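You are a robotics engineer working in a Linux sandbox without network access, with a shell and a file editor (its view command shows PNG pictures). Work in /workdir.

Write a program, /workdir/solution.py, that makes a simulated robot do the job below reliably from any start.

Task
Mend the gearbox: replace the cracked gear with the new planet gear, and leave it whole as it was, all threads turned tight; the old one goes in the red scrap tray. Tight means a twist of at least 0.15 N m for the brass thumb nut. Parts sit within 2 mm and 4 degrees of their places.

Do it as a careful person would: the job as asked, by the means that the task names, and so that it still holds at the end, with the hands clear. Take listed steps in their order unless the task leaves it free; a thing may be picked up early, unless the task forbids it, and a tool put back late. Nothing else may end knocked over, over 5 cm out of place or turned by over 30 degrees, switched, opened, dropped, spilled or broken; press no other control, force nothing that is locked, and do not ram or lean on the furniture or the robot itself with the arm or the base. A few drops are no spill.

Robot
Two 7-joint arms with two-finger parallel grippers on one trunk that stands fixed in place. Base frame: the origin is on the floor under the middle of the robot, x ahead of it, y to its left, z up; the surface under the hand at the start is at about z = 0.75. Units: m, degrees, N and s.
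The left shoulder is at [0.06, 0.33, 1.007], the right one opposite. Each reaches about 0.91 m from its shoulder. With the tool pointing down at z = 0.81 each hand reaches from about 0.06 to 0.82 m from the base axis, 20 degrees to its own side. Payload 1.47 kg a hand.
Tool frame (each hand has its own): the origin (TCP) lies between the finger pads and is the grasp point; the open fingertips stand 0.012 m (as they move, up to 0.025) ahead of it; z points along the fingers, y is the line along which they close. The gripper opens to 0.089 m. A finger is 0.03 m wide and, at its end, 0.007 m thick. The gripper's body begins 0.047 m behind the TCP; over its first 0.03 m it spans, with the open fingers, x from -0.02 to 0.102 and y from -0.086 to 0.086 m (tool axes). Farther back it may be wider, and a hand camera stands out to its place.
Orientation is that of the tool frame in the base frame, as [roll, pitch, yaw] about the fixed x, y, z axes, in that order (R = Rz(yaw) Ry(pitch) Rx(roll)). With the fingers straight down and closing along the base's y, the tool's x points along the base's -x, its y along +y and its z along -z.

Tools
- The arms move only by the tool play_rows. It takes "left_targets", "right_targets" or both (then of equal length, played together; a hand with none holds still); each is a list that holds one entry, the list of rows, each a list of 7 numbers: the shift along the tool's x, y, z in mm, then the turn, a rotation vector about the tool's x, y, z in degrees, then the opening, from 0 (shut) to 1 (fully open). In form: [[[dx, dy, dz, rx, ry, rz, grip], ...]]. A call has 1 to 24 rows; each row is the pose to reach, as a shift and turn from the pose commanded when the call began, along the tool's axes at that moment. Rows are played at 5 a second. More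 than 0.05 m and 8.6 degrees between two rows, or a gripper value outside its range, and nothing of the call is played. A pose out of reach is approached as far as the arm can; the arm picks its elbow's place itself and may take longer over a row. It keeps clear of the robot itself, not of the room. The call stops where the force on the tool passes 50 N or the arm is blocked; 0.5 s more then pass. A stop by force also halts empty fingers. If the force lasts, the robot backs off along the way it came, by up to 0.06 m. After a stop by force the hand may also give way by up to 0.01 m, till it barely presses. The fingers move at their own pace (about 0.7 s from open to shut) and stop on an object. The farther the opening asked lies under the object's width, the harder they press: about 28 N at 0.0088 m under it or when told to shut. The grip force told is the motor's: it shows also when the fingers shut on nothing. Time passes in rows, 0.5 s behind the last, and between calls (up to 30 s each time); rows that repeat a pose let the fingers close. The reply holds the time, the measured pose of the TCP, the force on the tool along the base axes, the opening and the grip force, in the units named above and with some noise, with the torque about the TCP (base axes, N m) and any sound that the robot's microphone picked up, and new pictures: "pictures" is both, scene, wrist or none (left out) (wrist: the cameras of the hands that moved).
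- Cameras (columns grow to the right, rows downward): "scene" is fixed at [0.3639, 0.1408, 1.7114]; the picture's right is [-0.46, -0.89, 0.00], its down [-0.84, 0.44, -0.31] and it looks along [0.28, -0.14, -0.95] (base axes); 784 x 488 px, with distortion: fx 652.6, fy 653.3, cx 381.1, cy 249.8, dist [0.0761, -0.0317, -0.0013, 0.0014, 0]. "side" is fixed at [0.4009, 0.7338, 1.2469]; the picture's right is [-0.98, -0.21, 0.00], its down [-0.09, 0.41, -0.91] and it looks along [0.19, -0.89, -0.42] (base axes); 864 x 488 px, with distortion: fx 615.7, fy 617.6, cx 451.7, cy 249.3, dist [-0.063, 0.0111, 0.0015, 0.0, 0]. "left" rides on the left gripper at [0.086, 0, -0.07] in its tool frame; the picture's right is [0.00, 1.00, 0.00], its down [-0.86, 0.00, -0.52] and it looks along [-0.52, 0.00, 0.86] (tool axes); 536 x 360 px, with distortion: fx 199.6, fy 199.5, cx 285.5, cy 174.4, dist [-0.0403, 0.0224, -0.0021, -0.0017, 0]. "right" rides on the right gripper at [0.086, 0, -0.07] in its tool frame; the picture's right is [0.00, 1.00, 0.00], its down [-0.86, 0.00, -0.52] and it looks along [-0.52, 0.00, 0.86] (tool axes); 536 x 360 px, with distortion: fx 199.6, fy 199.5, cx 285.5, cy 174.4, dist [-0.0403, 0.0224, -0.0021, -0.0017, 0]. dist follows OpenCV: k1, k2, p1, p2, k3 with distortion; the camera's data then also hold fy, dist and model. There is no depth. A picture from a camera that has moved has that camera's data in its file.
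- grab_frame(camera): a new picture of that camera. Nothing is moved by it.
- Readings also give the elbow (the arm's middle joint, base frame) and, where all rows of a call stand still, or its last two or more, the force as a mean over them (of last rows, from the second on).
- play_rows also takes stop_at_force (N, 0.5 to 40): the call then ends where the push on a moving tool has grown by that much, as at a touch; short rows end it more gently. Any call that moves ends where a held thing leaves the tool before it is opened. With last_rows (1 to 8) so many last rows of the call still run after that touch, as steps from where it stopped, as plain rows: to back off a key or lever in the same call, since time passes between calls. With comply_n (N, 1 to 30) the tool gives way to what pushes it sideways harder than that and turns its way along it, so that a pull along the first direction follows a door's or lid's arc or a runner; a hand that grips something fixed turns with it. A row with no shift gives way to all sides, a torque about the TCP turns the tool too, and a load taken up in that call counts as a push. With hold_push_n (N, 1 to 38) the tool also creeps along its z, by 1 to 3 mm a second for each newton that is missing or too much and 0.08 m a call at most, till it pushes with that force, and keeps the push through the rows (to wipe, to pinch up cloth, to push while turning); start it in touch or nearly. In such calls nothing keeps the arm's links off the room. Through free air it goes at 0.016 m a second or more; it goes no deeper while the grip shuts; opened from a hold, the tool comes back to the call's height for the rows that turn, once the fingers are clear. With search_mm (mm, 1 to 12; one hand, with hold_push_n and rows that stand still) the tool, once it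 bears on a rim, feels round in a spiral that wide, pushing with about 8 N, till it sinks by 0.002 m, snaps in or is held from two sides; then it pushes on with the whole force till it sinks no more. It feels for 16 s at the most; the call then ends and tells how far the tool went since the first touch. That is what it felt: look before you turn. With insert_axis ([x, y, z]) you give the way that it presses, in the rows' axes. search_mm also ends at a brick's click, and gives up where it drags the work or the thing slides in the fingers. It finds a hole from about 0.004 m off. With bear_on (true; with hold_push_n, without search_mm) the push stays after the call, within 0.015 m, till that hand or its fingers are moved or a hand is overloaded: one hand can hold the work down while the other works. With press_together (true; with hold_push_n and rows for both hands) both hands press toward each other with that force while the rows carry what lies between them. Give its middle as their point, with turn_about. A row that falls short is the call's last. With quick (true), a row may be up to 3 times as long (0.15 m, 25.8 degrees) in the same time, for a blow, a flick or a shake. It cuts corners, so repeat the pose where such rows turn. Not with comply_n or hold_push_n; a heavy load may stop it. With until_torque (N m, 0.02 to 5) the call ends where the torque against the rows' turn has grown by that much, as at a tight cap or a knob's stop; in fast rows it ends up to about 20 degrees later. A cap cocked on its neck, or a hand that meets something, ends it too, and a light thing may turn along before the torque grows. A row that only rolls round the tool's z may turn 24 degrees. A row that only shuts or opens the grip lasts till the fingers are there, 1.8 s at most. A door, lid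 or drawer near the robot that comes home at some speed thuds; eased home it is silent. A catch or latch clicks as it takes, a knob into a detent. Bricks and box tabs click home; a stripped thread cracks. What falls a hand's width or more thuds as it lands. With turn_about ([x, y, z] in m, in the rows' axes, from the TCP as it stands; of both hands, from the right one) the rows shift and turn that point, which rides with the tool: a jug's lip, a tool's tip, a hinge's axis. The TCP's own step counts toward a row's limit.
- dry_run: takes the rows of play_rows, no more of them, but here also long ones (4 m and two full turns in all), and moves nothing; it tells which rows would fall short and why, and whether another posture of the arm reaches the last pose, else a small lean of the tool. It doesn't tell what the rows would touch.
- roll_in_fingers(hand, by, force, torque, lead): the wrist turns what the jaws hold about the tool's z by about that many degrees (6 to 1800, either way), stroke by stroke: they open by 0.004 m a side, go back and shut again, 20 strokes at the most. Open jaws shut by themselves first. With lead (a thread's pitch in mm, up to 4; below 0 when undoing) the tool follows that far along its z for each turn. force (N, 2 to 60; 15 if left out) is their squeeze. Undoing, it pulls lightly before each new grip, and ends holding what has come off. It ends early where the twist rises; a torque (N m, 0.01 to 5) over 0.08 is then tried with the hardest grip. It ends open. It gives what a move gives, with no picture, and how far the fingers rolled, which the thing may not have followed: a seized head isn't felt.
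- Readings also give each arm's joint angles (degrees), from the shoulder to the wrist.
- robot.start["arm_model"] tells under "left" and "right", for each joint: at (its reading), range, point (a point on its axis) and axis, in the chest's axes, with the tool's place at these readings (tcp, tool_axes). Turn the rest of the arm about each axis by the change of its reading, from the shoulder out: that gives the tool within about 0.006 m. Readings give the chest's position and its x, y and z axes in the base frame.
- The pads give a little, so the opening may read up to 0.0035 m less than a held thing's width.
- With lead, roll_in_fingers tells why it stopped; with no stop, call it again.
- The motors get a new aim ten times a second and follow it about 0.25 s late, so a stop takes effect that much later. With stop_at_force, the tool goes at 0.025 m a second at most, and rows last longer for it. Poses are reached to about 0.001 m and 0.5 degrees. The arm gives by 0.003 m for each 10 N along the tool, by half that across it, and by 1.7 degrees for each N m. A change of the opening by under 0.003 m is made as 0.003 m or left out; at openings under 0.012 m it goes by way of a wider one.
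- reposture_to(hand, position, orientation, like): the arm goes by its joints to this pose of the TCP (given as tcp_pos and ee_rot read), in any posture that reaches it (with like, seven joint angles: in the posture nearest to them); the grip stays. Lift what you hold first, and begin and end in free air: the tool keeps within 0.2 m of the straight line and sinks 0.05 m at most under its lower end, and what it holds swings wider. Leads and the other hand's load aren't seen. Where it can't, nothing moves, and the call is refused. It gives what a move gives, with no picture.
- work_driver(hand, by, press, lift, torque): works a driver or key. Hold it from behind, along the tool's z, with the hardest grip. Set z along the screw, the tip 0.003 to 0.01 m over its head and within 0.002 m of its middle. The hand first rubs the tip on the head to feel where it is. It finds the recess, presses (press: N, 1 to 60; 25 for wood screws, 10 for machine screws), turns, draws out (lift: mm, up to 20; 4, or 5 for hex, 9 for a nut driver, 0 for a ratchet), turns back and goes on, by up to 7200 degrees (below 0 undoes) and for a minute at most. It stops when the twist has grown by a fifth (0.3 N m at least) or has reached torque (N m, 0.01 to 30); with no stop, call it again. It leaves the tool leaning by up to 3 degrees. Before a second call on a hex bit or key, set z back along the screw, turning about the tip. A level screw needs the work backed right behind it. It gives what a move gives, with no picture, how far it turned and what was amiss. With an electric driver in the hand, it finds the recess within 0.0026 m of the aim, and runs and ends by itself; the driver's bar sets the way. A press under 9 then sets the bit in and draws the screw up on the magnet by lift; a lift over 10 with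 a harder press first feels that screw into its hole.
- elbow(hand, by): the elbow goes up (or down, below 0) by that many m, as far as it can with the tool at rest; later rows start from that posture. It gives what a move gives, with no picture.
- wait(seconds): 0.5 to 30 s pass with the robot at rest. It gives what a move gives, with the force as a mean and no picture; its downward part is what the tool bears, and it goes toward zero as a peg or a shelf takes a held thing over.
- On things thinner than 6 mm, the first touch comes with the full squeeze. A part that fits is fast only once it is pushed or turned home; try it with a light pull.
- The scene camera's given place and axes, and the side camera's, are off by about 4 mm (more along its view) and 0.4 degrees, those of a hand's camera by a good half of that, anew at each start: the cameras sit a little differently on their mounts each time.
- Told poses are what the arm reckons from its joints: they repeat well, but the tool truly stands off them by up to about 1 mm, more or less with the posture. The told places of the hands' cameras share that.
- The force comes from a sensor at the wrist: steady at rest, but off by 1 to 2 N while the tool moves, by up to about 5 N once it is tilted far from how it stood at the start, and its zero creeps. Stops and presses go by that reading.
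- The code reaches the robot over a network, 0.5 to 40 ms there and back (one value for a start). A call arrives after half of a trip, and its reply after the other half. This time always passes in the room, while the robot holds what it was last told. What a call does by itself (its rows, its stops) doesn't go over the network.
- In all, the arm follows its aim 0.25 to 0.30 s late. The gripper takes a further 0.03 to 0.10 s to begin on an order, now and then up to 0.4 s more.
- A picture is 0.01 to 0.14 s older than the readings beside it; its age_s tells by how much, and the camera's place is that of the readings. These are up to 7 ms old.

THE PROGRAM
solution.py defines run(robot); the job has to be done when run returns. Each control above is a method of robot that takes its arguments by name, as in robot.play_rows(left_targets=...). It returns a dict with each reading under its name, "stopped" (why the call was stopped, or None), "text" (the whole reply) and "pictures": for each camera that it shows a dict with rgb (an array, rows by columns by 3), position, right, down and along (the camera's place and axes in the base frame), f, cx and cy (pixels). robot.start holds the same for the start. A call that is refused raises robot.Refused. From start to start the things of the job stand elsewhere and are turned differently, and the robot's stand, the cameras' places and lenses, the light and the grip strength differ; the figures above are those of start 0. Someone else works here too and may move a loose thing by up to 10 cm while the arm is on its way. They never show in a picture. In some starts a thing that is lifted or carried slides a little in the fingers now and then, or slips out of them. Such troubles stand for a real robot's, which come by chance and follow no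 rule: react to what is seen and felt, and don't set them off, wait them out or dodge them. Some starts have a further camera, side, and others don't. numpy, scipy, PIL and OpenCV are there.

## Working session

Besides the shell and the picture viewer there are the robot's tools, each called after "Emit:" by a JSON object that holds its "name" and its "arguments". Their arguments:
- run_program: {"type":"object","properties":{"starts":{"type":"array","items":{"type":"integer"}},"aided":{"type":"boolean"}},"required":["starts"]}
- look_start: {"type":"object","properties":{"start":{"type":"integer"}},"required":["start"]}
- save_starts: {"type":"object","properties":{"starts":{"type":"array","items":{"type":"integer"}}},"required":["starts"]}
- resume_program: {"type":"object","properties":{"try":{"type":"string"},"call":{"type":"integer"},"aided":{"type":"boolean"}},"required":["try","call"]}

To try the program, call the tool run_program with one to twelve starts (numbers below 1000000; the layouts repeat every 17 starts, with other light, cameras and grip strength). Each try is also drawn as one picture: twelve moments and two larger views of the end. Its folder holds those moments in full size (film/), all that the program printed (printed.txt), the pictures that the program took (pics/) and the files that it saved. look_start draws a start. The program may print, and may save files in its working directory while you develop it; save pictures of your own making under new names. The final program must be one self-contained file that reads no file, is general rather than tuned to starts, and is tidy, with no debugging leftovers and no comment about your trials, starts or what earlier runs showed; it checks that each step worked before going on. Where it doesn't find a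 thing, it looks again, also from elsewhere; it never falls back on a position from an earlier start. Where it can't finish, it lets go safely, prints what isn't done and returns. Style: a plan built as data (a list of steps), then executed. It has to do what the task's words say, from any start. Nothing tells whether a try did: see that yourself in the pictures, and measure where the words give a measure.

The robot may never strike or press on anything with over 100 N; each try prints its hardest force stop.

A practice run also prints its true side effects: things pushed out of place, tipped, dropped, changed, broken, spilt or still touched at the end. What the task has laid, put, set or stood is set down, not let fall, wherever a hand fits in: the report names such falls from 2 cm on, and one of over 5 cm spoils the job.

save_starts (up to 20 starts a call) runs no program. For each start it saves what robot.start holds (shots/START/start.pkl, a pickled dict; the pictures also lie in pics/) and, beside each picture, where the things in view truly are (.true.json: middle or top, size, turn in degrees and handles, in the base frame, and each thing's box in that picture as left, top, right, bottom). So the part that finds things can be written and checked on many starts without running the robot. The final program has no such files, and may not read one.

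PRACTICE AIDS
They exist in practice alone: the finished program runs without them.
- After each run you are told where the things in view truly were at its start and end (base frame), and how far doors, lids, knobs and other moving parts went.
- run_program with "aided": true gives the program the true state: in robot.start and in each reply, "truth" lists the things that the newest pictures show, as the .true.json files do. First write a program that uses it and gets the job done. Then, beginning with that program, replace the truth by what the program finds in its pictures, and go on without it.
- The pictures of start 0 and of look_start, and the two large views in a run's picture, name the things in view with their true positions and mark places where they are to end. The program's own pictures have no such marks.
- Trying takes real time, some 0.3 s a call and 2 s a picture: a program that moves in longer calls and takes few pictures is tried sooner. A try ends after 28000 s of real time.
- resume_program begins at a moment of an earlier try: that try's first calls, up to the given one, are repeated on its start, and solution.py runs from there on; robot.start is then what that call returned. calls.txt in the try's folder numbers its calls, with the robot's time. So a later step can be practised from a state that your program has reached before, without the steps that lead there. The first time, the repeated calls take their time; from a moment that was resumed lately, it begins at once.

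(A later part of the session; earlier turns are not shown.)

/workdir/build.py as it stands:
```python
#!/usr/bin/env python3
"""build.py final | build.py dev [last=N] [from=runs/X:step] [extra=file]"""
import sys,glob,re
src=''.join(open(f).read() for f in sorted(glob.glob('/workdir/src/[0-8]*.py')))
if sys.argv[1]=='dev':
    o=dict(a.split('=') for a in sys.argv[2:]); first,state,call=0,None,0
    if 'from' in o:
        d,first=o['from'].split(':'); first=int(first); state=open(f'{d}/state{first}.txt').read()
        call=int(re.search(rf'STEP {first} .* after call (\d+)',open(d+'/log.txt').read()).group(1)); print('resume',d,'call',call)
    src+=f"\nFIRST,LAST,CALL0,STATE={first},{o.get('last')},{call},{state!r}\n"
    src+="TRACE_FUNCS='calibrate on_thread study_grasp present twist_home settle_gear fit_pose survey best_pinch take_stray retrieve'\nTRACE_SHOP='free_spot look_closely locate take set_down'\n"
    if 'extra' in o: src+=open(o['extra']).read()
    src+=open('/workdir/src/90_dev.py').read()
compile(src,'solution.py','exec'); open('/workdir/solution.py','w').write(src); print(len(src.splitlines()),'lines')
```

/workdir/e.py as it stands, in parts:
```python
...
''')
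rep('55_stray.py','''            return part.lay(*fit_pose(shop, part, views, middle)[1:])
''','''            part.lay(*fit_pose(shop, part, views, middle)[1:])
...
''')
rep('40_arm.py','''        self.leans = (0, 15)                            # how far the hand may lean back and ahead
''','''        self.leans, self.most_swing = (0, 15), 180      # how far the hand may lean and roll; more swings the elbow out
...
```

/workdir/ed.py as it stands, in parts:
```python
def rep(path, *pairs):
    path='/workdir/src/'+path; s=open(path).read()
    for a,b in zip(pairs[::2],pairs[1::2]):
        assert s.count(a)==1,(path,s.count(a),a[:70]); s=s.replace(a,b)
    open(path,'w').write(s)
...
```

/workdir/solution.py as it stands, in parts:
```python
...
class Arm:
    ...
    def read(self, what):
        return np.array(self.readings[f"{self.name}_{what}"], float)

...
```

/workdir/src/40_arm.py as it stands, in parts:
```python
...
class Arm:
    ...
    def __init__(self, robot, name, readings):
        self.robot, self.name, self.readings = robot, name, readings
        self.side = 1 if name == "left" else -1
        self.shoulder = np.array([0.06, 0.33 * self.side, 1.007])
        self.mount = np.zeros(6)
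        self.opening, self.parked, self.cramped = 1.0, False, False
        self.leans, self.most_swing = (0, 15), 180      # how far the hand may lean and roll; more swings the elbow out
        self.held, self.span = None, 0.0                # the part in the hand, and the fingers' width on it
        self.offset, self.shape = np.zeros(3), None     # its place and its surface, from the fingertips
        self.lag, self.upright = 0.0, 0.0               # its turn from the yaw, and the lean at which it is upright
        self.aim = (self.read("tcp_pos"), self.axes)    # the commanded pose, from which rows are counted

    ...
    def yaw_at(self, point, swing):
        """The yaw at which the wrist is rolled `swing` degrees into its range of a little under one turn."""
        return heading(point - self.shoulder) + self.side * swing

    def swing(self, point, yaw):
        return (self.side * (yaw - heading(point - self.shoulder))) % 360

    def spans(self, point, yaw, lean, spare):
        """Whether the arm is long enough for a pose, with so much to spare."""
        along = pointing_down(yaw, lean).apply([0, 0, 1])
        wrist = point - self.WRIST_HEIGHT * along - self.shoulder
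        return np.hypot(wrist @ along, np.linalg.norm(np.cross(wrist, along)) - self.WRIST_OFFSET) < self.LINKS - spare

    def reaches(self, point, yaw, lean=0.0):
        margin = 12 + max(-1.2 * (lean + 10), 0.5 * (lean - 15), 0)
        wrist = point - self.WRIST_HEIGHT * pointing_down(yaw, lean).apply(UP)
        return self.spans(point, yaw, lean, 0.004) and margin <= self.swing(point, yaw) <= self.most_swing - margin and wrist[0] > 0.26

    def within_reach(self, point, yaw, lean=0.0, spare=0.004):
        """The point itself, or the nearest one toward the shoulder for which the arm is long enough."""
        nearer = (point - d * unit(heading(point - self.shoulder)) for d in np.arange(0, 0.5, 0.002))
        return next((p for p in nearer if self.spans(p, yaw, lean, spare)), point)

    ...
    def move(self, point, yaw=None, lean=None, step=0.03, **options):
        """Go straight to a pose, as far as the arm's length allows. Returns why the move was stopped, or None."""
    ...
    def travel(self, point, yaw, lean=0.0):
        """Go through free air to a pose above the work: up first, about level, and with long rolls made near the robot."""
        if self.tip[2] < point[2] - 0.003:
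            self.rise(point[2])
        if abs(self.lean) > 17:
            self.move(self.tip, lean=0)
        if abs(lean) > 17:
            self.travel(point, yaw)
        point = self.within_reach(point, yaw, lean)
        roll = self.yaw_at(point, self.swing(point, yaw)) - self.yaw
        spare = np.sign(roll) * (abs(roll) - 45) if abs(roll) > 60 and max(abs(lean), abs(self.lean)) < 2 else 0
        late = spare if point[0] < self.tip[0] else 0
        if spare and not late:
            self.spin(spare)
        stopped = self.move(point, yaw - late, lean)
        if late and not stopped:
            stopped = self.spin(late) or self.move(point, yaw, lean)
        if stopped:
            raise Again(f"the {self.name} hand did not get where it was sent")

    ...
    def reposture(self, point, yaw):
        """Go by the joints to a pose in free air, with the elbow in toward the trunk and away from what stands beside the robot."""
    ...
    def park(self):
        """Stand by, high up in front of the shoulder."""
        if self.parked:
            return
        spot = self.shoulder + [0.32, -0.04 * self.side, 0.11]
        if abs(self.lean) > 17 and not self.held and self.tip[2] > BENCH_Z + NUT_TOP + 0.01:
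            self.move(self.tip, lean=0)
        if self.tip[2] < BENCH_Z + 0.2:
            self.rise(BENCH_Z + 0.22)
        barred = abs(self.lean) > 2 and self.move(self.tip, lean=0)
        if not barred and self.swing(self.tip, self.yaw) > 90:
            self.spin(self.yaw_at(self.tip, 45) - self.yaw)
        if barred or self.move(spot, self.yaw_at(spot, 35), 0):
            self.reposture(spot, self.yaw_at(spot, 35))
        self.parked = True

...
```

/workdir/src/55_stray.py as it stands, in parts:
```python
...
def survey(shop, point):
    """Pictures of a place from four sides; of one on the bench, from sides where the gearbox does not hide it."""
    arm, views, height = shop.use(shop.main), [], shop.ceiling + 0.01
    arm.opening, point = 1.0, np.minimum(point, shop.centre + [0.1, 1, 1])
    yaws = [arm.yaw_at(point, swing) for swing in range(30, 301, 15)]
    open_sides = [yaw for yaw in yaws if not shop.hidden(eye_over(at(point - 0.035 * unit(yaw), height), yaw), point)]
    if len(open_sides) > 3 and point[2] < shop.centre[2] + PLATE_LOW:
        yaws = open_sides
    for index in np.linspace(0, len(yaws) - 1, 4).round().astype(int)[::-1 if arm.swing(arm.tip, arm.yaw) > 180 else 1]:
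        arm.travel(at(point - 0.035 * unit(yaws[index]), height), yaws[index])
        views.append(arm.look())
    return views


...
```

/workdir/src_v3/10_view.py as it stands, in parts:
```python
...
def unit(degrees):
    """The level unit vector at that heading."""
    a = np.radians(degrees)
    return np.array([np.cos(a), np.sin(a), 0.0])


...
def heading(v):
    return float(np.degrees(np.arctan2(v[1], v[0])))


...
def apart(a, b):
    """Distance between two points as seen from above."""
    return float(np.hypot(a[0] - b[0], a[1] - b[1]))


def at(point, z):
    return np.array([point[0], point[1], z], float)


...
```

```bash
cd /workdir && cp -r src src_v4 && python3 - <<'E'
from ed import *
rep('40_arm.py',
'''        self.mount = np.zeros(6)
        self.opening, self.parked''','''        self.rest = self.shoulder + [0.32, -0.04 * self.side, 0.11]
        self.mount = np.zeros(6)
        self.opening, self.parked''',
'''    def reaches(self, point, yaw, lean=0.0):
''','''    def keeps_off(self, point):
        """Whether a point is well away from where the other hand stands by."""
        return apart(point, self.rest * [1, -1, 1]) > 0.13

    def reaches(self, point, yaw, lean=0.0):
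''',
'''        return self.spans(point, yaw, lean, 0.004) and margin <= self.swing(point, yaw) <= self.most_swing - margin and wrist[0] > 0.26
''','''        return (self.spans(point, yaw, lean, 0.004) and margin <= self.swing(point, yaw) <= self.most_swing - margin
                and wrist[0] > 0.26 and self.keeps_off(wrist) and self.keeps_off(point))
''',
'''        point = self.within_reach(point, yaw, lean)
        roll =''','''        point = self.within_reach(point, yaw, lean)
        while not self.keeps_off(point):
            point = point - 0.002 * unit(heading(point - self.shoulder))
        roll =''',
'''        spot = self.shoulder + [0.32, -0.04 * self.side, 0.11]
''','',
'''        if barred or self.move(spot, self.yaw_at(spot, 35), 0):
            self.reposture(spot, self.yaw_at(spot, 35))
''','''        if barred or self.move(self.rest, self.yaw_at(self.rest, 35), 0):
            self.reposture(self.rest, self.yaw_at(self.rest, 35))
''')
rep('55_stray.py',
'''        arm.travel(at(point - 0.035 * unit(yaws[index]), height), yaws[index])
        views.append''','''        with suppress(Again):       # a picture from as far as the hand got serves as well
            arm.travel(at(point - 0.035 * unit(yaws[index]), height), yaws[index])
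        views.append''')
E
grep -n "spot" src/40_arm.py; cat x_drop.py; cat src/90_dev.py | head -90
```

```text
274:    def tip_over(self, spot, yaw, lean):
275:        """Where the fingertips are when they, or the part in the hand, come down on a spot."""
277:        return spot - at(shape.mean(0), min(shape[:, 2].min(), -0.015 * abs(np.sin(np.radians(lean)))))
# ---- dev only: lets go of a carried part on purpose, to practise the recovery
_rng = np.random.default_rng(0)
_DROP = {'at': None}
_play = Arm.play
def _play_inject(self, rows, **options):
    if self.held and not self.held.fitted and _DROP['at'] is not None and np.any(np.array(rows) != 0) and 'hold_push_n' not in options:
        cost = len(rows) * (2 if 'stop_at_force' in options and np.linalg.norm(rows[0][:3]) > 6 else 1) + 2
        if _DROP['at'] < cost:
            k = min(int(_DROP['at'] * (len(rows) + 2) / cost), len(rows)); _DROP['at'] = None
            rows = (list(rows) + [rows[-1]] * 3)[:min(k + 2, 24)]; g = (self.span + 0.005) / self.STROKE
            r = self.robot.play_rows(**{f"{self.name}_targets": [[[*map(float, row), 0.0 if i < k else g] for i, row in enumerate(rows)]]})
            _LOG.write(f'INJECTED drop of {self.held.name} at {_r(self.tip)} row {k}\n')
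            self.readings.update(r); self.follow(1.0); self.opening = 0.0
            return _play(self, [[0, 0, -25, 0, 0, 0]] if self.tip[2] < .86 else [np.zeros(6)]) and _play(self, [np.zeros(6)])
        _DROP['at'] -= cost
    return _play(self, rows, **options)
Arm.play = _play_inject
_SEED = 5
_CHANCE = dict(take_off_nut=(0.15, 9), take_off_cover=(0.2, 10), scrap_cracked_gear=(0.8, 18), fit_new_gear=(0.8, 20), fit_cover=(0.6, 16), screw_on_nut=(0.4, 18))
_done = set()
def _wrap(name, p, span):
    f = globals()[name]
    def g(shop, *a):
        if (name, a) not in _done:
            _done.add((name, a)); r = np.random.default_rng([_SEED, int(shop.centre[0] * 200), int(abs(shop.centre[1]) * 200), int(abs(shop.tray.place[1]) * 100), len(name), *a])
            _DROP['at'] = r.uniform(0, span) if r.uniform() < p else None
        try: return f(shop, *a)
        finally: _DROP['at'] = None
    g.__name__ = name; globals()['dev_' + name] = g
for _k, _v in _CHANCE.items(): _wrap(_k, *_v)

# ======== development harness (not part of the final program)
import pickle as _pk, base64 as _b64, traceback as _tb, time as _time, io as _io
_LOG = open('log.txt', 'w', buffering=1)
def _r(v):
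    if isinstance(v, np.ndarray): return np.array2string(v * (1000 if v.shape == (3,) else 1), precision=1, suppress_small=True, max_line_width=300, threshold=12)
    if isinstance(v, (float, np.floating)): return f'{v:.4g}'
    if isinstance(v, (list, tuple)): return '(' + ','.join(_r(x) for x in v[:6]) + ')'
    if isinstance(v, (Part, Arm)): return v.name.replace('the ', '')
    if isinstance(v, Rotation): return 'axis' + np.array2string(v.apply(UP), precision=2)
    if isinstance(v, View): return f"pic{v.picture.get('_n')}"
    if isinstance(v, Workshop) or callable(v): return ''
    return str(v)[:80]
class _Proxy:
    def __init__(s, robot): s._robot, s.n, s.start, s.Refused, s.truth, s.t, s.elb = robot, 0, robot.start, robot.Refused, {}, 0, 0
    def __getattr__(s, name):
        def call(**k):
            o = getattr(s._robot, name)(**k); s.n += 1; s.t = o.get('time', s.t)
            h = k.get('hand') or ('left' if 'left_targets' in k else 'right')
            line = f"    #{s.n} t{s.t:.0f} {name[:4]} "
            if h + '_tcp_pos' in o:
                rows = k.get(h + '_targets', [[[]]])[0]
                line += f"{h[0]} n{len(rows)} {np.round(rows[-1], 1).tolist()} -> {np.round(np.array(o[h + '_tcp_pos']) * 1000, 1).tolist()} {o[h + '_ee_rot']} F{o[h + '_force']} T{o[h + '_torque'][2]} w{o[h + '_gripper_width'] * 1000:.1f} j{[round(x) for x in o[h + '_joint angles']]}"
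                s.elb = min(s.elb, o['right_elbow'][1])
            line += ' ' + ' '.join(f'{a}={b}' for a, b in k.items() if a not in ('left_targets', 'right_targets', 'position', 'orientation', 'like', 'hand'))
            extra = ' | '.join(l for l in o['text'].split('\n') if l and not l.startswith(('left_', 'right_', 'chest', 'time', 'left j', 'right j', 'truth', 'picture', 'Picture')))
            _LOG.write(line + (' || ' + extra[:330] if extra else '') + '\n')
            for c, P in (o.get('pictures') or {}).items():
                P['_n'] = s.n
                _pk.dump({'pic': {**P, 'rgb': cv2.imencode('.png', P['rgb'])[1]}, 'last': {a: b for a, b in o.items() if a not in ('pictures', 'arm_model')}}, open(f'p{s.n}.pkl', 'wb'))
                if o.get('truth'): _LOG.write('      truth ' + '; '.join(f"{t['name'][:7]} {[round(1000 * x) for x in t['centre']]} {t['yaw']:.0f}/{t['tilt']:.0f}" for t in o['truth'] if 'centre' in t and t['name'].split()[-1] in ('gear', 'nut', 'cover', 'tray')) + '\n')
            return o
        return call
def _trace(owner, name):
    f = owner[name] if isinstance(owner, dict) else owner.__dict__[name]
    def g(*a, **k):
        t = _time.process_time()
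        try: out = f(*a, **k)
        except Exception as e:
            _LOG.write(f"  {name}({','.join(_r(x) for x in a)}) !! {e!r}\n"); raise
        _LOG.write(f"  {name}({','.join(_r(x) for x in a)}) = {_r(out)} [{_time.process_time() - t:.1f}s]\n")
        return out
    owner.__setitem__(name, g) if isinstance(owner, dict) else setattr(owner, name, g)
for _o, _names in [(globals(), TRACE_FUNCS), (Workshop, TRACE_SHOP)] + [(c, 'measure measure_held hints teeth') for c in (Part, Nut, Gear, Cover, Tray)]:
    for _n in _names.split():
        if _n in (_o if isinstance(_o, dict) else _o.__dict__): _trace(_o, _n)
def _dump(shop):
    ids = {id(x): ('part', i) for i, x in enumerate(shop.parts)}; ids.update({id(x): ('arm', i) for i, x in enumerate(shop.arms)})
    def enc(v):
        if id(v) in ids: return {'@': ids[id(v)]}
        if isinstance(v, dict): return {'D': [(enc(a), enc(b)) for a, b in v.items()]}
        if isinstance(v, list): return [enc(x) for x in v]
        return v
    keep = lambda o: {k: enc(v) for k, v in vars(o).items() if k not in ('robot', 'readings', 'grid') and not isinstance(v, View)}
    return [keep(o) for o in (shop, *shop.arms, *shop.parts)]
def _restore(shop, state):
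    objs = [shop, *shop.arms, *shop.parts]; T = {'part': list(shop.parts), 'arm': list(shop.arms)}
    def dec(v):
        if isinstance(v, dict): return T[v['@'][0]][v['@'][1]] if '@' in v else {dec(a): dec(b) for a, b in v['D']}
        return [dec(x) for x in v] if isinstance(v, list) else v
    for o, d in zip(objs, state): vars(o).update({k: dec(v) for k, v in d.items() if k != 'paint'})
    t = np.arange(-160, 161) * 0.002
    shop.grid = shop.centre + np.stack([*np.meshgrid(t, t), np.zeros((321, 321))], -1)
_attempt, _run, _make_plan, _step = attempt, run, make_plan, [0]
def make_plan(swapped=False): return _make_plan(True) if swapped else _make_plan()[FIRST:LAST]
def attempt(shop, step, arguments):
    import zlib
    i = FIRST + _step[0]; _step[0] += 1
    if STATE and i == FIRST: _restore(shop, _pk.loads(zlib.decompress(_b64.b64decode(STATE))))
    _LOG.write(f'STEP {i} {step.__name__}{arguments} after call {shop.robot.n} t{shop.robot.t:.0f}\n')
    open(f'state{i}.txt', 'w').write(_b64.b64encode(zlib.compress(_pk.dumps(_dump(shop)))).decode())
    return _attempt(shop, globals().get('dev_' + step.__name__, step), arguments)
_print = print
def print(*a): _LOG.write('PRINT ' + ' '.join(map(str, a)) + '\n'); _print(' '.join(map(str, a))[:110])
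def run(robot):
    p = _Proxy(robot); p.n = CALL0
    try: _run(p)
    except Exception: _LOG.write(_tb.format_exc()); _print(_tb.format_exc()[-300:])
    _print(f't={p.t:.0f} calls={p.n} right elbow min {p.elb}')
```

```bash
cd /workdir && ./build.py dev extra=x_drop.py && python3 -c "import ast;ast.parse(open('solution.py').read())"
```

```text
1994 lines
```

Emit:
{"name": "run_program", "arguments": {"starts": [47,64,65,66,67,68,69,70,71,72,73,74], "aided": true}}

```text
start 47: the program ran to its end; ended at 587 s after 326 calls; force stops 0; side effects: none; picture: runs/030_start47/film.png
truly, at the start (base frame, m): sun gear middle [0.586, -0.02, 0.811], turned -90.0 degrees; planet gear middle [0.616, -0.02, 0.811], turned 10.0 degrees; planet gear middle [0.426, -0.091, 0.76], turned 101.0 degrees; planet gear middle [0.571, -0.046, 0.811], turned -110.0 degrees; ring gear middle [0.586, -0.02, 0.811], turned -90.0 degrees; gearbox cover middle [0.586, -0.02, 0.826], turned -90.0 degrees; brass thumb nut middle [0.616, -0.02, 0.837], turned -90.0 degrees; brass thumb nut middle [0.571, 0.006, 0.837], turned -90.0 degrees; brass thumb nut middle [0.571, -0.046, 0.837], turned -90.0 degrees; cracked gear middle [0.571, 0.006, 0.811], turned 130.0 degrees; scrap top [0.543, 0.101, 0.756], turned -17.0 degrees; nozzle case middle [0.471, 0.315, 0.773], turned -90.0 degrees; red scrap tray middle [0.543, 0.101, 0.763], turned -17.0 degrees; glue stick middle [0.561, 0.315, 0.793], turned -90.0 degrees; grease pot middle [0.471, 0.395, 0.771], turned -90.0 degrees
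truly, at the end (base frame, m): sun gear middle [0.586, -0.02, 0.811], turned -88.0 degrees; planet gear middle [0.616, -0.02, 0.811], turned 9.0 degrees; planet gear middle [0.556, -0.013, 0.811], turned 132.0 degrees; planet gear middle [0.571, -0.046, 0.811], turned -113.0 degrees; ring gear middle [0.585, -0.02, 0.811], turned -90.0 degrees; gearbox cover middle [0.386, 0.001, 0.754], turned -105.0 degrees; brass thumb nut middle [0.656, 0.1, 0.759], turned -59.0 degrees; brass thumb nut middle [0.436, 0.09, 0.757], turned -67.0 degrees; brass thumb nut middle [0.496, -0.131, 0.759], turned -73.0 degrees; cracked gear middle [0.544, 0.1, 0.766], turned -100.0 degrees; scrap top [0.543, 0.101, 0.756], turned -17.0 degrees; nozzle case middle [0.471, 0.315, 0.773], turned -90.0 degrees; glue stick middle [0.561, 0.315, 0.793], turned -90.0 degrees; grease pot middle [0.471, 0.395, 0.771], turned -90.0 degrees; cleaner bottle middle [0.561, 0.395, 0.8], turned -90.0 degrees
trying again: the cracked gear slipped out of the fingers
trying again: the new gear slipped out of the fingers
trying again: the fingers did not get hold of the new gear
stopped: no hand can get at the new gear; not done: fit the new gear, put the cover back, screw on nut 1 and t
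t=587 calls=326 right elbow min -0.436

start 64: the program ran to its end; ended at 509 s after 291 calls; force stops 0; side effects: none; picture: runs/030_start64/film.png
truly, at the start (base frame, m): sun gear middle [0.586, -0.02, 0.811], turned -90.0 degrees; planet gear middle [0.616, -0.02, 0.811], turned 10.0 degrees; planet gear middle [0.426, -0.091, 0.76], turned 101.0 degrees; planet gear middle [0.571, -0.046, 0.811], turned -110.0 degrees; ring gear middle [0.586, -0.02, 0.811], turned -90.0 degrees; gearbox cover middle [0.586, -0.02, 0.826], turned -90.0 degrees; brass thumb nut middle [0.616, -0.02, 0.837], turned -90.0 degrees; brass thumb nut middle [0.571, 0.006, 0.837], turned -90.0 degrees; brass thumb nut middle [0.571, -0.046, 0.837], turned -90.0 degrees; cracked gear middle [0.571, 0.006, 0.811], turned 130.0 degrees; scrap top [0.543, 0.101, 0.756], turned -17.0 degrees; nozzle case middle [0.471, 0.315, 0.773], turned -90.0 degrees; glue stick middle [0.561, 0.315, 0.793], turned -90.0 degrees; red scrap tray middle [0.543, 0.101, 0.763], turned -17.0 degrees; grease pot middle [0.471, 0.395, 0.771], turned -90.0 degrees; cleaner bottle middle [0.561, 0.395, 0.8], turned -90.0 degrees
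truly, at the end (base frame, m): sun gear middle [0.586, -0.02, 0.811], turned -88.0 degrees; planet gear middle [0.616, -0.02, 0.811], turned 10.0 degrees; planet gear middle [0.569, -0.008, 0.82], turned 92.0 degrees; planet gear middle [0.571, -0.046, 0.811], turned -111.0 degrees; ring gear middle [0.586, -0.02, 0.811], turned -90.0 degrees; gearbox cover middle [0.388, 0.011, 0.754], turned -100.0 degrees; brass thumb nut middle [0.656, 0.1, 0.759], turned -61.0 degrees; brass thumb nut middle [0.437, 0.1, 0.757], turned -65.0 degrees; brass thumb nut middle [0.487, -0.12, 0.759], turned -75.0 degrees; cracked gear middle [0.545, 0.1, 0.766], turned 170.0 degrees; scrap top [0.543, 0.101, 0.756], turned -17.0 degrees; nozzle case middle [0.471, 0.315, 0.773], turned -90.0 degrees; glue stick middle [0.561, 0.315, 0.793], turned -90.0 degrees; grease pot middle [0.471, 0.395, 0.771], turned -90.0 degrees; cleaner bottle middle [0.561, 0.395, 0.8], turned -90.0 degrees
trying again: the cracked gear slipped out of the fingers
trying again: the new gear slipped out of the fingers
stopped: no hand can get at the new gear; not done: fit the new gear, put the cover back, screw on nut 1 and t
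t=509 calls=291 right elbow min -0.4239

start 65: the program ran to its end; ended at 1173 s after 635 calls; force stops 0; side effects: none; picture: runs/030_start65/film.png
truly, at the start (base frame, m): sun gear middle [0.686, 0.08, 0.811], turned -90.0 degrees; planet gear middle [0.716, 0.08, 0.811], turned 10.0 degrees; planet gear middle [0.641, 0.215, 0.762], turned 39.0 degrees; planet gear middle [0.671, 0.054, 0.811], turned -110.0 degrees; ring gear middle [0.686, 0.08, 0.811], turned -90.0 degrees; gearbox cover middle [0.686, 0.08, 0.826], turned -90.0 degrees; brass thumb nut middle [0.716, 0.08, 0.837], turned -90.0 degrees; brass thumb nut middle [0.671, 0.106, 0.837], turned -90.0 degrees; brass thumb nut middle [0.671, 0.054, 0.837], turned -90.0 degrees; cracked gear middle [0.671, 0.106, 0.811], turned 130.0 degrees; scrap top [0.683, -0.119, 0.756], turned 150.0 degrees; red scrap tray middle [0.683, -0.119, 0.763], turned 150.0 degrees
truly, at the end (base frame, m): sun gear middle [0.686, 0.08, 0.811], turned -91.0 degrees; planet gear middle [0.716, 0.08, 0.811], turned 11.0 degrees; planet gear middle [0.671, 0.106, 0.811], turned 32.0 degrees; planet gear middle [0.671, 0.054, 0.811], turned -110.0 degrees; ring gear middle [0.686, 0.08, 0.811], turned -90.0 degrees; gearbox cover middle [0.686, 0.08, 0.826], turned -90.0 degrees; brass thumb nut middle [0.716, 0.08, 0.837], turned -24.0 degrees; brass thumb nut middle [0.671, 0.106, 0.837], turned -40.0 degrees; brass thumb nut middle [0.671, 0.054, 0.837], turned 74.0 degrees; cracked gear middle [0.685, -0.121, 0.766], turned 81.0 degrees; scrap top [0.683, -0.119, 0.756], turned 150.0 degrees; nozzle case middle [0.571, 0.415, 0.773], turned -90.0 degrees
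trying again: the third nut slipped out of the fingers
trying again: the new gear slipped out of the fingers
trying again: the fingers did not get hold of the cover
trying again: the third nut slipped out of the fingers
the gearbox is mended
t=1173 calls=635 right elbow min -0.3769

start 66: the program ran to its end; ended at 987 s after 546 calls; force stops 0; side effects: none; picture: runs/030_start66/film.png
truly, at the start (base frame, m): sun gear middle [0.586, 0.08, 0.811], turned -90.0 degrees; planet gear middle [0.616, 0.08, 0.811], turned 10.0 degrees; planet gear middle [0.532, -0.181, 0.762], turned -137.0 degrees; planet gear middle [0.571, 0.054, 0.811], turned -110.0 degrees; ring gear middle [0.586, 0.08, 0.811], turned -90.0 degrees; gearbox cover middle [0.586, 0.08, 0.826], turned -90.0 degrees; brass thumb nut middle [0.616, 0.08, 0.837], turned -90.0 degrees; brass thumb nut middle [0.571, 0.106, 0.837], turned -90.0 degrees; brass thumb nut middle [0.571, 0.054, 0.837], turned -90.0 degrees; cracked gear middle [0.571, 0.106, 0.811], turned 130.0 degrees; scrap top [0.705, -0.014, 0.756], turned -99.0 degrees; nozzle case middle [0.471, 0.415, 0.773], turned -90.0 degrees; glue stick middle [0.561, 0.415, 0.793], turned -90.0 degrees; red scrap tray middle [0.705, -0.014, 0.763], turned -99.0 degrees; grease pot middle [0.471, 0.495, 0.771], turned -90.0 degrees; cleaner bottle middle [0.561, 0.495, 0.8], turned -90.0 degrees
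truly, at the end (base frame, m): sun gear middle [0.586, 0.08, 0.811], turned -91.0 degrees; planet gear middle [0.616, 0.08, 0.811], turned 10.0 degrees; planet gear middle [0.571, 0.106, 0.811], turned -110.0 degrees; planet gear middle [0.571, 0.054, 0.811], turned -110.0 degrees; ring gear middle [0.586, 0.08, 0.811], turned -90.0 degrees; gearbox cover middle [0.586, 0.08, 0.826], turned -90.0 degrees; brass thumb nut middle [0.616, 0.08, 0.837], turned -15.0 degrees; brass thumb nut middle [0.571, 0.106, 0.837], turned -40.0 degrees; brass thumb nut middle [0.571, 0.054, 0.837], turned -23.0 degrees; cracked gear middle [0.702, -0.017, 0.766], turned 121.0 degrees; scrap top [0.705, -0.014, 0.756], turned -99.0 degrees; nozzle case middle [0.471, 0.415, 0.773], turned -90.0 degrees; glue stick middle [0.561, 0.415, 0.793], turned -90.0 degrees; grease pot middle [0.471, 0.495, 0.771], turned -90.0 degrees; cleaner bottle middle [0.561, 0.495, 0.8], turned -90.0 degrees
trying again: the cracked gear slipped out of the fingers
trying again: the new gear slipped out of the fingers
trying again: the second nut slipped out of the fingers
the gearbox is mended
t=987 calls=546 right elbow min -0.369

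start 67: the program ran to its end; ended at 708 s after 386 calls; force stops 0; side effects: none; picture: runs/030_start67/film.png
truly, at the start (base frame, m): sun gear middle [0.586, 0.08, 0.811], turned -90.0 degrees; planet gear middle [0.616, 0.08, 0.811], turned 10.0 degrees; planet gear middle [0.534, -0.052, 0.762], turned -134.0 degrees; planet gear middle [0.571, 0.054, 0.811], turned -110.0 degrees; ring gear middle [0.586, 0.08, 0.811], turned -90.0 degrees; gearbox cover middle [0.586, 0.08, 0.826], turned -90.0 degrees; brass thumb nut middle [0.616, 0.08, 0.837], turned -90.0 degrees; brass thumb nut middle [0.571, 0.106, 0.837], turned -90.0 degrees; brass thumb nut middle [0.571, 0.054, 0.837], turned -90.0 degrees; cracked gear middle [0.571, 0.106, 0.811], turned 130.0 degrees; scrap top [0.636, -0.097, 0.756], turned -8.0 degrees; nozzle case middle [0.471, 0.415, 0.773], turned -90.0 degrees; glue stick middle [0.561, 0.415, 0.793], turned -90.0 degrees; red scrap tray middle [0.636, -0.097, 0.763], turned -8.0 degrees; grease pot middle [0.471, 0.495, 0.771], turned -90.0 degrees; cleaner bottle middle [0.561, 0.495, 0.8], turned -90.0 degrees
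truly, at the end (base frame, m): sun gear middle [0.586, 0.08, 0.811], turned -95.0 degrees; planet gear middle [0.616, 0.08, 0.811], turned 12.0 degrees; planet gear middle [0.534, -0.052, 0.762], turned -134.0 degrees; planet gear middle [0.571, 0.054, 0.811], turned -110.0 degrees; ring gear middle [0.585, 0.08, 0.811], turned -89.0 degrees; gearbox cover middle [0.526, 0.231, 0.756], turned -80.0 degrees; brass thumb nut middle [0.627, 0.209, 0.759], turned -96.0 degrees; brass thumb nut middle [0.487, 0.139, 0.759], turned -81.0 degrees; brass thumb nut middle [0.678, -0.082, 0.768], turned 79.0 degrees; cracked gear middle [0.636, -0.101, 0.766], turned 10.0 degrees; scrap top [0.635, -0.097, 0.756], turned -10.0 degrees; nozzle case middle [0.471, 0.415, 0.773], turned -90.0 degrees; glue stick middle [0.561, 0.415, 0.793], turned -90.0 degrees; grease pot middle [0.471, 0.495, 0.771], turned -90.0 degrees; cleaner bottle middle [0.561, 0.495, 0.8], turned -90.0 degrees
trying again: the third nut slipped out of the fingers
trying again: something was in the way of the left hand
stopped: the third nut is nowhere to be seen; not done: fit the new gear, put the cover back, screw on nut 1 a
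t=708 calls=386 right elbow min -0.3701

start 68: the program ran to its end; ended at 1105 s after 603 calls; force stops 0; side effects: none; picture: runs/030_start68/film.png
truly, at the start (base frame, m): sun gear middle [0.586, 0.03, 0.811], turned -90.0 degrees; planet gear middle [0.616, 0.03, 0.811], turned 10.0 degrees; planet gear middle [0.583, 0.2, 0.762], turned 28.0 degrees; planet gear middle [0.571, 0.004, 0.811], turned -110.0 degrees; ring gear middle [0.586, 0.03, 0.811], turned -90.0 degrees; gearbox cover middle [0.586, 0.03, 0.826], turned -90.0 degrees; brass thumb nut middle [0.616, 0.03, 0.837], turned -90.0 degrees; brass thumb nut middle [0.571, 0.056, 0.837], turned -90.0 degrees; brass thumb nut middle [0.571, 0.004, 0.837], turned -90.0 degrees; cracked gear middle [0.571, 0.056, 0.811], turned 130.0 degrees; scrap top [0.693, -0.154, 0.756], turned 91.0 degrees; glue stick middle [0.561, 0.365, 0.793], turned -90.0 degrees; nozzle case middle [0.471, 0.365, 0.773], turned -90.0 degrees; cleaner bottle middle [0.561, 0.445, 0.8], turned -90.0 degrees; grease pot middle [0.471, 0.445, 0.771], turned -90.0 degrees; care caddy middle [0.576, 0.6, 0.763], turned -90.0 degrees
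truly, at the end (base frame, m): sun gear middle [0.586, 0.03, 0.811], turned -92.0 degrees; planet gear middle [0.616, 0.03, 0.811], turned 11.0 degrees; planet gear middle [0.571, 0.056, 0.811], turned -30.0 degrees; planet gear middle [0.571, 0.004, 0.811], turned -110.0 degrees; ring gear middle [0.586, 0.031, 0.811], turned -90.0 degrees; gearbox cover middle [0.586, 0.03, 0.826], turned -90.0 degrees; brass thumb nut middle [0.616, 0.03, 0.837], turned -10.0 degrees; brass thumb nut middle [0.571, 0.056, 0.837], turned -22.0 degrees; brass thumb nut middle [0.571, 0.004, 0.837], turned -29.0 degrees; cracked gear middle [0.689, -0.156, 0.766], turned 110.0 degrees; scrap top [0.693, -0.154, 0.756], turned 91.0 degrees; nozzle case middle [0.471, 0.365, 0.773], turned -90.0 degrees; glue stick middle [0.561, 0.365, 0.793], turned -90.0 degrees; grease pot middle [0.471, 0.445, 0.771], turned -90.0 degrees; cleaner bottle middle [0.561, 0.445, 0.8], turned -90.0 degrees
trying again: the cracked gear slipped out of the fingers
trying again: the cracked gear slipped out of the fingers
trying again: the new gear slipped out of the fingers
the gearbox is mended
t=1105 calls=603 right elbow min -0.4241

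start 69: the program ran to its end; ended at 963 s after 528 calls; force stops 0; side effects: none; picture: runs/030_start69/film.png
truly, at the start (base frame, m): sun gear middle [0.586, 0.08, 0.811], turned -90.0 degrees; planet gear middle [0.616, 0.08, 0.811], turned 10.0 degrees; planet gear middle [0.497, 0.144, 0.762], turned 4.0 degrees; planet gear middle [0.571, 0.054, 0.811], turned -110.0 degrees; ring gear middle [0.586, 0.08, 0.811], turned -90.0 degrees; gearbox cover middle [0.586, 0.08, 0.826], turned -90.0 degrees; brass thumb nut middle [0.616, 0.08, 0.837], turned -90.0 degrees; brass thumb nut middle [0.571, 0.106, 0.837], turned -90.0 degrees; brass thumb nut middle [0.571, 0.054, 0.837], turned -90.0 degrees; cracked gear middle [0.571, 0.106, 0.811], turned 130.0 degrees; scrap top [0.699, -0.052, 0.756], turned 94.0 degrees; nozzle case middle [0.471, 0.415, 0.773], turned -90.0 degrees
truly, at the end (base frame, m): sun gear middle [0.586, 0.08, 0.811], turned -90.0 degrees; planet gear middle [0.616, 0.08, 0.811], turned 10.0 degrees; planet gear middle [0.571, 0.106, 0.811], turned 10.0 degrees; planet gear middle [0.571, 0.054, 0.811], turned -110.0 degrees; ring gear middle [0.586, 0.08, 0.811], turned -90.0 degrees; gearbox cover middle [0.586, 0.08, 0.826], turned -90.0 degrees; brass thumb nut middle [0.616, 0.08, 0.837], turned -24.0 degrees; brass thumb nut middle [0.571, 0.106, 0.837], turned -36.0 degrees; brass thumb nut middle [0.571, 0.054, 0.837], turned -24.0 degrees; cracked gear middle [0.699, -0.055, 0.766], turned 101.0 degrees; scrap top [0.699, -0.052, 0.756], turned 94.0 degrees; nozzle case middle [0.471, 0.415, 0.773], turned -90.0 degrees; glue stick middle [0.561, 0.415, 0.793], turned -90.0 degrees; grease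 pot middle [0.471, 0.495, 0.771], turned -90.0 degrees; cleaner bottle middle [0.561, 0.495, 0.8], turned -90.0 degrees
trying again: the cracked gear slipped out of the fingers
trying again: the new gear slipped out of the fingers
trying again: the second nut slipped out of the fingers
the gearbox is mended
t=963 calls=528 right elbow min -0.34

start 70: the program ran to its end; ended at 3059 s after 1619 calls; force stops 0; side effects: none; picture: runs/030_start70/film.png
truly, at the start (base frame, m): sun gear middle [0.586, 0.08, 0.811], turned -90.0 degrees; planet gear middle [0.616, 0.08, 0.811], turned 10.0 degrees; planet gear middle [0.574, -0.02, 0.762], turned 117.0 degrees; planet gear middle [0.571, 0.054, 0.811], turned -110.0 degrees; ring gear middle [0.586, 0.08, 0.811], turned -90.0 degrees; gearbox cover middle [0.586, 0.08, 0.826], turned -90.0 degrees; brass thumb nut middle [0.616, 0.08, 0.837], turned -90.0 degrees; brass thumb nut middle [0.571, 0.106, 0.837], turned -90.0 degrees; brass thumb nut middle [0.571, 0.054, 0.837], turned -90.0 degrees; cracked gear middle [0.571, 0.106, 0.811], turned 130.0 degrees; scrap top [0.716, -0.09, 0.756], turned -90.0 degrees; nozzle case middle [0.471, 0.415, 0.773], turned -90.0 degrees
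truly, at the end (base frame, m): sun gear middle [0.586, 0.08, 0.811], turned -88.0 degrees; planet gear middle [0.616, 0.08, 0.811], turned 10.0 degrees; planet gear middle [0.571, 0.107, 0.811], turned 29.0 degrees; planet gear middle [0.571, 0.055, 0.811], turned -114.0 degrees; ring gear middle [0.586, 0.081, 0.811], turned -91.0 degrees; gearbox cover middle [0.586, 0.08, 0.826], turned -90.0 degrees; brass thumb nut middle [0.616, 0.08, 0.837], turned -102.0 degrees; brass thumb nut middle [0.571, 0.106, 0.837], turned 56.0 degrees; brass thumb nut middle [0.556, 0.083, 0.814], turned 168.0 degrees; cracked gear middle [0.711, -0.091, 0.766], turned 91.0 degrees; scrap top [0.716, -0.09, 0.756], turned -90.0 degrees; nozzle case middle [0.471, 0.415, 0.773], turned -90.0 degrees; glue stick middle [0.561, 0.415, 0.793], turned -90.0 degrees; grease pot middle [0.471, 0.495, 0.771], turned -90.0 degrees; cleaner bottle middle [0.561, 0.495, 0.8], turned -90.0 degrees
trying again: the second nut slipped out of the fingers
trying again: the new gear slipped out of the fingers
trying again: the cover slipped out of the fingers
trying again: the fingers did not get hold of the second nut
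trying again: the third nut slipped out of the fingers
trying again: the third nut slipped out of the fingers
opening the gearbox again: no hand can get at the third nut
trying again: the first nut slipped out of the fingers
opening the gearbox again: no hand can get at the third nut
trying again: the first nut slipped out of the fingers
trying again: the first nut slipped out of the fingers
trying again: the first nut slipped out of the fingers
trying again: the second nut slipped out of the fingers
stopped: no hand can get at the third nut; not done: screw on nut 3 and tighten it, look the work over, stand 
t=3059 calls=1619 right elbow min -0.3769

start 71: the program ran to its end; ended at 1214 s after 663 calls; force stops 0; side effects: none; picture: runs/030_start71/film.png
truly, at the start (base frame, m): sun gear middle [0.586, 0.08, 0.811], turned -90.0 degrees; planet gear middle [0.616, 0.08, 0.811], turned 10.0 degrees; planet gear middle [0.619, 0.172, 0.762], turned -43.0 degrees; planet gear middle [0.571, 0.054, 0.811], turned -110.0 degrees; ring gear middle [0.586, 0.08, 0.811], turned -90.0 degrees; gearbox cover middle [0.586, 0.08, 0.826], turned -90.0 degrees; brass thumb nut middle [0.616, 0.08, 0.837], turned -90.0 degrees; brass thumb nut middle [0.571, 0.106, 0.837], turned -90.0 degrees; brass thumb nut middle [0.571, 0.054, 0.837], turned -90.0 degrees; cracked gear middle [0.571, 0.106, 0.811], turned 130.0 degrees; scrap top [0.56, -0.076, 0.756], turned 144.0 degrees; red scrap tray middle [0.56, -0.076, 0.763], turned 144.0 degrees; gearbox leaflet middle [0.826, -0.004, 0.885], turned -90.0 degrees; nozzle case middle [0.471, 0.415, 0.773], turned -90.0 degrees
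truly, at the end (base frame, m): sun gear middle [0.586, 0.08, 0.811], turned -89.0 degrees; planet gear middle [0.616, 0.08, 0.811], turned 10.0 degrees; planet gear middle [0.571, 0.106, 0.811], turned -150.0 degrees; planet gear middle [0.571, 0.054, 0.811], turned -110.0 degrees; ring gear middle [0.586, 0.08, 0.811], turned -90.0 degrees; gearbox cover middle [0.586, 0.08, 0.826], turned -90.0 degrees; brass thumb nut middle [0.616, 0.08, 0.837], turned -8.0 degrees; brass thumb nut middle [0.571, 0.106, 0.837], turned -40.0 degrees; brass thumb nut middle [0.571, 0.054, 0.837], turned -136.0 degrees; cracked gear middle [0.558, -0.077, 0.766], turned 140.0 degrees; scrap top [0.56, -0.076, 0.756], turned 144.0 degrees; glue stick middle [0.561, 0.415, 0.793], turned -90.0 degrees
trying again: the third nut slipped out of the fingers
trying again: the cracked gear slipped out of the fingers
trying again: the cover slipped out of the fingers
trying again: the third nut slipped out of the fingers
the gearbox is mended
t=1214 calls=663 right elbow min -0.313

start 72: the program ran to its end; ended at 1419 s after 733 calls; force stops 0; side effects: none; picture: runs/030_start72/film.png
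truly, at the start (base frame, m): sun gear middle [0.636, -0.02, 0.811], turned -90.0 degrees; planet gear middle [0.666, -0.02, 0.811], turned 10.0 degrees; planet gear middle [0.585, -0.099, 0.762], turned 173.0 degrees; planet gear middle [0.621, -0.046, 0.811], turned -110.0 degrees; ring gear middle [0.636, -0.02, 0.811], turned -90.0 degrees; gearbox cover middle [0.636, -0.02, 0.826], turned -90.0 degrees; brass thumb nut middle [0.666, -0.02, 0.837], turned -90.0 degrees; brass thumb nut middle [0.621, 0.006, 0.837], turned -90.0 degrees; brass thumb nut middle [0.621, -0.046, 0.837], turned -90.0 degrees; cracked gear middle [0.621, 0.006, 0.811], turned 130.0 degrees; scrap top [0.766, -0.19, 0.756], turned -90.0 degrees; nozzle case middle [0.521, 0.315, 0.773], turned -90.0 degrees; glue stick middle [0.611, 0.315, 0.793], turned -90.0 degrees
truly, at the end (base frame, m): sun gear middle [0.636, -0.02, 0.811], turned -87.0 degrees; planet gear middle [0.666, -0.02, 0.811], turned 10.0 degrees; planet gear middle [0.621, 0.006, 0.811], turned 107.0 degrees; planet gear middle [0.621, -0.046, 0.811], turned -111.0 degrees; ring gear middle [0.637, -0.02, 0.811], turned -91.0 degrees; gearbox cover middle [0.636, -0.02, 0.826], turned -90.0 degrees; brass thumb nut middle [0.666, -0.02, 0.837], turned -11.0 degrees; brass thumb nut middle [0.621, 0.006, 0.837], turned -31.0 degrees; brass thumb nut middle [0.621, -0.046, 0.837], turned -28.0 degrees; cracked gear middle [0.764, -0.193, 0.766], turned 90.0 degrees; scrap top [0.766, -0.19, 0.756], turned -90.0 degrees; nozzle case middle [0.521, 0.315, 0.773], turned -90.0 degrees; grease pot middle [0.521, 0.395, 0.771], turned -90.0 degrees; glue stick middle [0.611, 0.315, 0.793], turned -90.0 degrees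; cleaner bottle middle [0.611, 0.395, 0.8], turned -90.0 degrees
trying again: the second nut slipped out of the fingers
trying again: the cracked gear slipped out of the fingers
trying again: the new gear slipped out of the fingers
trying again: the cover slipped out of the fingers
trying again: the first nut slipped out of the fingers
the gearbox is mended
t=1419 calls=733 right elbow min -0.4669

start 73: the program ran to its end; ended at 889 s after 512 calls; force stops 0; side effects: none; picture: runs/030_start73/film.png
truly, at the start (base frame, m): sun gear middle [0.586, 0.08, 0.811], turned -90.0 degrees; planet gear middle [0.616, 0.08, 0.811], turned 10.0 degrees; planet gear middle [0.674, 0.017, 0.762], turned -97.0 degrees; planet gear middle [0.571, 0.054, 0.811], turned -110.0 degrees; ring gear middle [0.586, 0.08, 0.811], turned -90.0 degrees; gearbox cover middle [0.586, 0.08, 0.826], turned -90.0 degrees; brass thumb nut middle [0.616, 0.08, 0.837], turned -90.0 degrees; brass thumb nut middle [0.571, 0.106, 0.837], turned -90.0 degrees; brass thumb nut middle [0.571, 0.054, 0.837], turned -90.0 degrees; cracked gear middle [0.571, 0.106, 0.811], turned 130.0 degrees; scrap top [0.633, -0.088, 0.756], turned -41.0 degrees; nozzle case middle [0.471, 0.415, 0.773], turned -90.0 degrees; red scrap tray middle [0.633, -0.088, 0.763], turned -41.0 degrees
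truly, at the end (base frame, m): sun gear middle [0.586, 0.08, 0.811], turned -89.0 degrees; planet gear middle [0.616, 0.08, 0.811], turned 10.0 degrees; planet gear middle [0.571, 0.106, 0.811], turned -91.0 degrees; planet gear middle [0.571, 0.054, 0.811], turned -111.0 degrees; ring gear middle [0.586, 0.08, 0.811], turned -90.0 degrees; gearbox cover middle [0.586, 0.08, 0.826], turned -90.0 degrees; brass thumb nut middle [0.616, 0.08, 0.837], turned -24.0 degrees; brass thumb nut middle [0.571, 0.106, 0.837], turned -39.0 degrees; brass thumb nut middle [0.571, 0.054, 0.837], turned -25.0 degrees; cracked gear middle [0.635, -0.09, 0.766], turned 85.0 degrees; scrap top [0.633, -0.088, 0.756], turned -41.0 degrees; glue stick middle [0.561, 0.415, 0.793], turned -90.0 degrees
trying again: the cracked gear slipped out of the fingers
trying again: the new gear slipped out of the fingers
trying again: something was in the way of the left hand
the gearbox is mended
t=889 calls=512 right elbow min -0.3472

start 74: the program ran to its end; ended at 785 s after 400 calls; force stops 0; side effects: none; picture: runs/030_start74/film.png
truly, at the start (base frame, m): sun gear middle [0.586, 0.08, 0.811], turned -90.0 degrees; planet gear middle [0.616, 0.08, 0.811], turned 10.0 degrees; planet gear middle [0.551, -0.126, 0.762], turned 149.0 degrees; planet gear middle [0.571, 0.054, 0.811], turned -110.0 degrees; ring gear middle [0.586, 0.08, 0.811], turned -90.0 degrees; gearbox cover middle [0.586, 0.08, 0.826], turned -90.0 degrees; brass thumb nut middle [0.616, 0.08, 0.837], turned -90.0 degrees; brass thumb nut middle [0.571, 0.106, 0.837], turned -90.0 degrees; brass thumb nut middle [0.571, 0.054, 0.837], turned -90.0 degrees; cracked gear middle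 [0.571, 0.106, 0.811], turned 130.0 degrees; scrap top [0.69, 0.083, 0.756], turned 80.0 degrees; nozzle case middle [0.471, 0.415, 0.773], turned -90.0 degrees
truly, at the end (base frame, m): sun gear middle [0.586, 0.08, 0.811], turned -90.0 degrees; planet gear middle [0.616, 0.08, 0.811], turned 10.0 degrees; planet gear middle [0.571, 0.106, 0.811], turned -170.0 degrees; planet gear middle [0.571, 0.054, 0.811], turned -110.0 degrees; ring gear middle [0.586, 0.08, 0.811], turned -90.0 degrees; gearbox cover middle [0.527, 0.229, 0.756], turned -81.0 degrees; brass thumb nut middle [0.626, 0.21, 0.759], turned -94.0 degrees; brass thumb nut middle [0.486, 0.14, 0.759], turned -79.0 degrees; brass thumb nut middle [0.486, 0.01, 0.759], turned -111.0 degrees; cracked gear middle [0.69, 0.081, 0.766], turned 35.0 degrees; scrap top [0.69, 0.083, 0.756], turned 80.0 degrees; nozzle case middle [0.471, 0.415, 0.773], turned -90.0 degrees; glue stick middle [0.561, 0.415, 0.793], turned -90.0 degrees; cleaner bottle middle [0.561, 0.495, 0.8], turned -90.0 degrees
trying again: the cracked gear slipped out of the fingers
trying again: the new gear slipped out of the fingers
trying again: the cover slipped out of the fingers
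trying again: the cover met nothing to stand on
trying again: the cover met nothing to stand on
trying again: the cover met nothing to stand on
trying again: the cover met nothing to stand on
trying again: the cover met nothing to stand on
trying again: the cover met nothing to stand on
trying again: the cover met nothing to stand on
stopped: the cover met nothing to stand on; not done: put the cover back, screw on nut 1 and tighten it, screw
t=785 calls=400 right elbow min -0.3759
```

```bash
cd /workdir && for s in 47 64 67 74; do ./ev.py 030_start$s | cut -c1-200 | head -24; done
```

```text
== runs/030_start47
 303[9] INJECTED drop of the cracked gear at [572.5 2.7 813.6] row 6
  fit (0.5943,[571.8 6.5 801.1],axis[-0.19 -0.09 0.98]) | true cracked [571, 6, 811] 129/0
 389[10] INJECTED drop of the new gear at [426.5 -95.2 854.4] row 5
  fit (0.768,[552.9 -9.9 811.5],axis[ 0.51 -0.19 0.84]) | true planet  [558, -12, 820] 112/31
 435[10]  best_pinch(,new gear) = (29.61,left,[568.8 -15.8 823.6],-20.57,0,0.02022) [7.9s]
 444[10]  take_stray(,new gear,(29.61,left,[568.8 -15.8 823.6],-20.57,0,0.02022)) !! Again('the fingers did not get hold of the new gear')
 445[10]  retrieve(,new gear) !! Again('the fingers did not get hold of the new gear')
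 446[10] PRINT trying again: the fingers did not get hold of the new gear
  fit (0.6232,[556.4 -14. 821.1],axis[ 0.04 -0.01 -1. ]) | true planet  [556, -13, 811] 132/0
 471[10]  best_pinch(,new gear) = None [10.0s]
 476[10] PRINT stopped: no hand can get at the new gear; not done: fit the new gear, put the cover back, screw on nut 1 and tighten it, screw on nut 2 and tigh
== runs/030_start64
 304[9] INJECTED drop of the cracked gear at [572.5 2.7 813.2] row 6
  fit (0.594,[571.4 6.2 802. ],axis[-0.05 -0.11 0.99]) | true cracked [571, 6, 811] 130/0
 389[10] INJECTED drop of the new gear at [427. -92.7 853.3] row 5
  fit (0.6085,[560. -10.9 820.5],axis[ 0.93 0.28 -0.22]) | true planet  [569, -8, 820] 92/104
 417[10]  best_pinch(,new gear) = None [5.0s]
 422[10] PRINT stopped: no hand can get at the new gear; not done: fit the new gear, put the cover back, screw on nut 1 and tighten it, screw on nut 2 and tigh
== runs/030_start67
 260[6] INJECTED drop of the third nut at [570.8 52.8 842.3] row 1
  fit (0.7614,[546.8 85.2 821.1],axis[ 0.55 0.48 -0.68]) | true brass t [550, 90, 814] -99/137
 305[6]  best_pinch(,third nut) = None [7.8s]
  fit (0.8992,[547.5 85.1 820.2],axis[ 0.58 0.47 -0.67]) | true brass t [550, 90, 814] -99/137
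 345[8]  best_pinch(,third nut) = None [10.6s]
  fit (0.6126,[546.6 84.1 820.2],axis[ 0.6 0.51 -0.61]) | true brass t [550, 90, 814] -99/137
 377[9]  best_pinch(,third nut) = None [8.6s]
 391[9] PRINT trying again: something was in the way of the left hand
  fit (0.6944,[546.9 81.7 819.2],axis[ 0.55 0.48 -0.68]) | true brass t [550, 87, 814] -105/145
 418[9]  best_pinch(,third nut) = None [9.5s]
  fit (0.001112,[575.8 78.2 767.7],axis[-0.42 0.85 -0.33]) | true ring ge [585, 80, 811] -89/0
 586[10]  retrieve(,third nut) !! Halt('the third nut is nowhere to be seen')
 590[10] PRINT stopped: the third nut is nowhere to be seen; not done: fit the new gear, put the cover back, screw on nut 1 and tighten it, screw on nut 2 and 
== runs/030_start74
 300[9] INJECTED drop of the cracked gear at [572.2 103.3 812.7] row 6
  fit (0.5227,[571.4 106.4 805.2],axis[ 0.32 -0.42 0.85]) | true cracked [571, 106, 811] 130/0
 382[10] INJECTED drop of the new gear at [ 550.2 -129.3 763.8] row 3
  fit (1.129,[ 609.6 -116.3 751.8],axis[0.07 0.01 1. ]) | true planet  [610, -116, 762] 165/0
 484[11] INJECTED drop of the cover at [611.3 80.1 847.4] row 1
  fit (1.597,[587.3 81.3 840.1],axis[-0.16 0.01 -0.99]) | true gearbox [587, 82, 837] -93/9
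 509[11]  best_pinch(,cover) = (24.28,left,[536.6 90.6 839.3],76.43,0,0.02414) [15.4s]
 526[11]  set_down(,left,[525.9 230.1 751.8]) !! Again('the cover met nothing to stand on')
 527[11]  retrieve(,cover) !! Again('the cover met nothing to stand on')
 528[11] PRINT trying again: the cover met nothing to stand on
 536[11]  set_down(,left,[525.9 230.1 751.8]) !! Again('the cover met nothing to stand on')
 537[11] PRINT trying again: the cover met nothing to stand on
 545[11]  set_down(,left,[525.9 230.1 751.8]) !! Again('the cover met nothing to stand on')
 546[11] PRINT trying again: the cover met nothing to stand on
 554[11]  set_down(,left,[525.9 230.1 751.8]) !! Again('the cover met nothing to stand on')
 555[11] PRINT trying again: the cover met nothing to stand on
 563[11]  set_down(,left,[525.9 230.1 751.8]) !! Again('the cover met nothing to stand on')
 564[11] PRINT trying again: the cover met nothing to stand on
 572[11]  set_down(,left,[525.9 230.1 751.8]) !! Again('the cover met nothing to stand on')
 573[11] PRINT trying again: the cover met nothing to stand on
 581[11]  set_down(,left,[525.9 230.1 751.8]) !! Again('the cover met nothing to stand on')
 582[11] PRINT trying again: the cover met nothing to stand on
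 590[11]  set_down(,left,[525.9 230.1 751.8]) !! Again('the cover met nothing to stand on')
```

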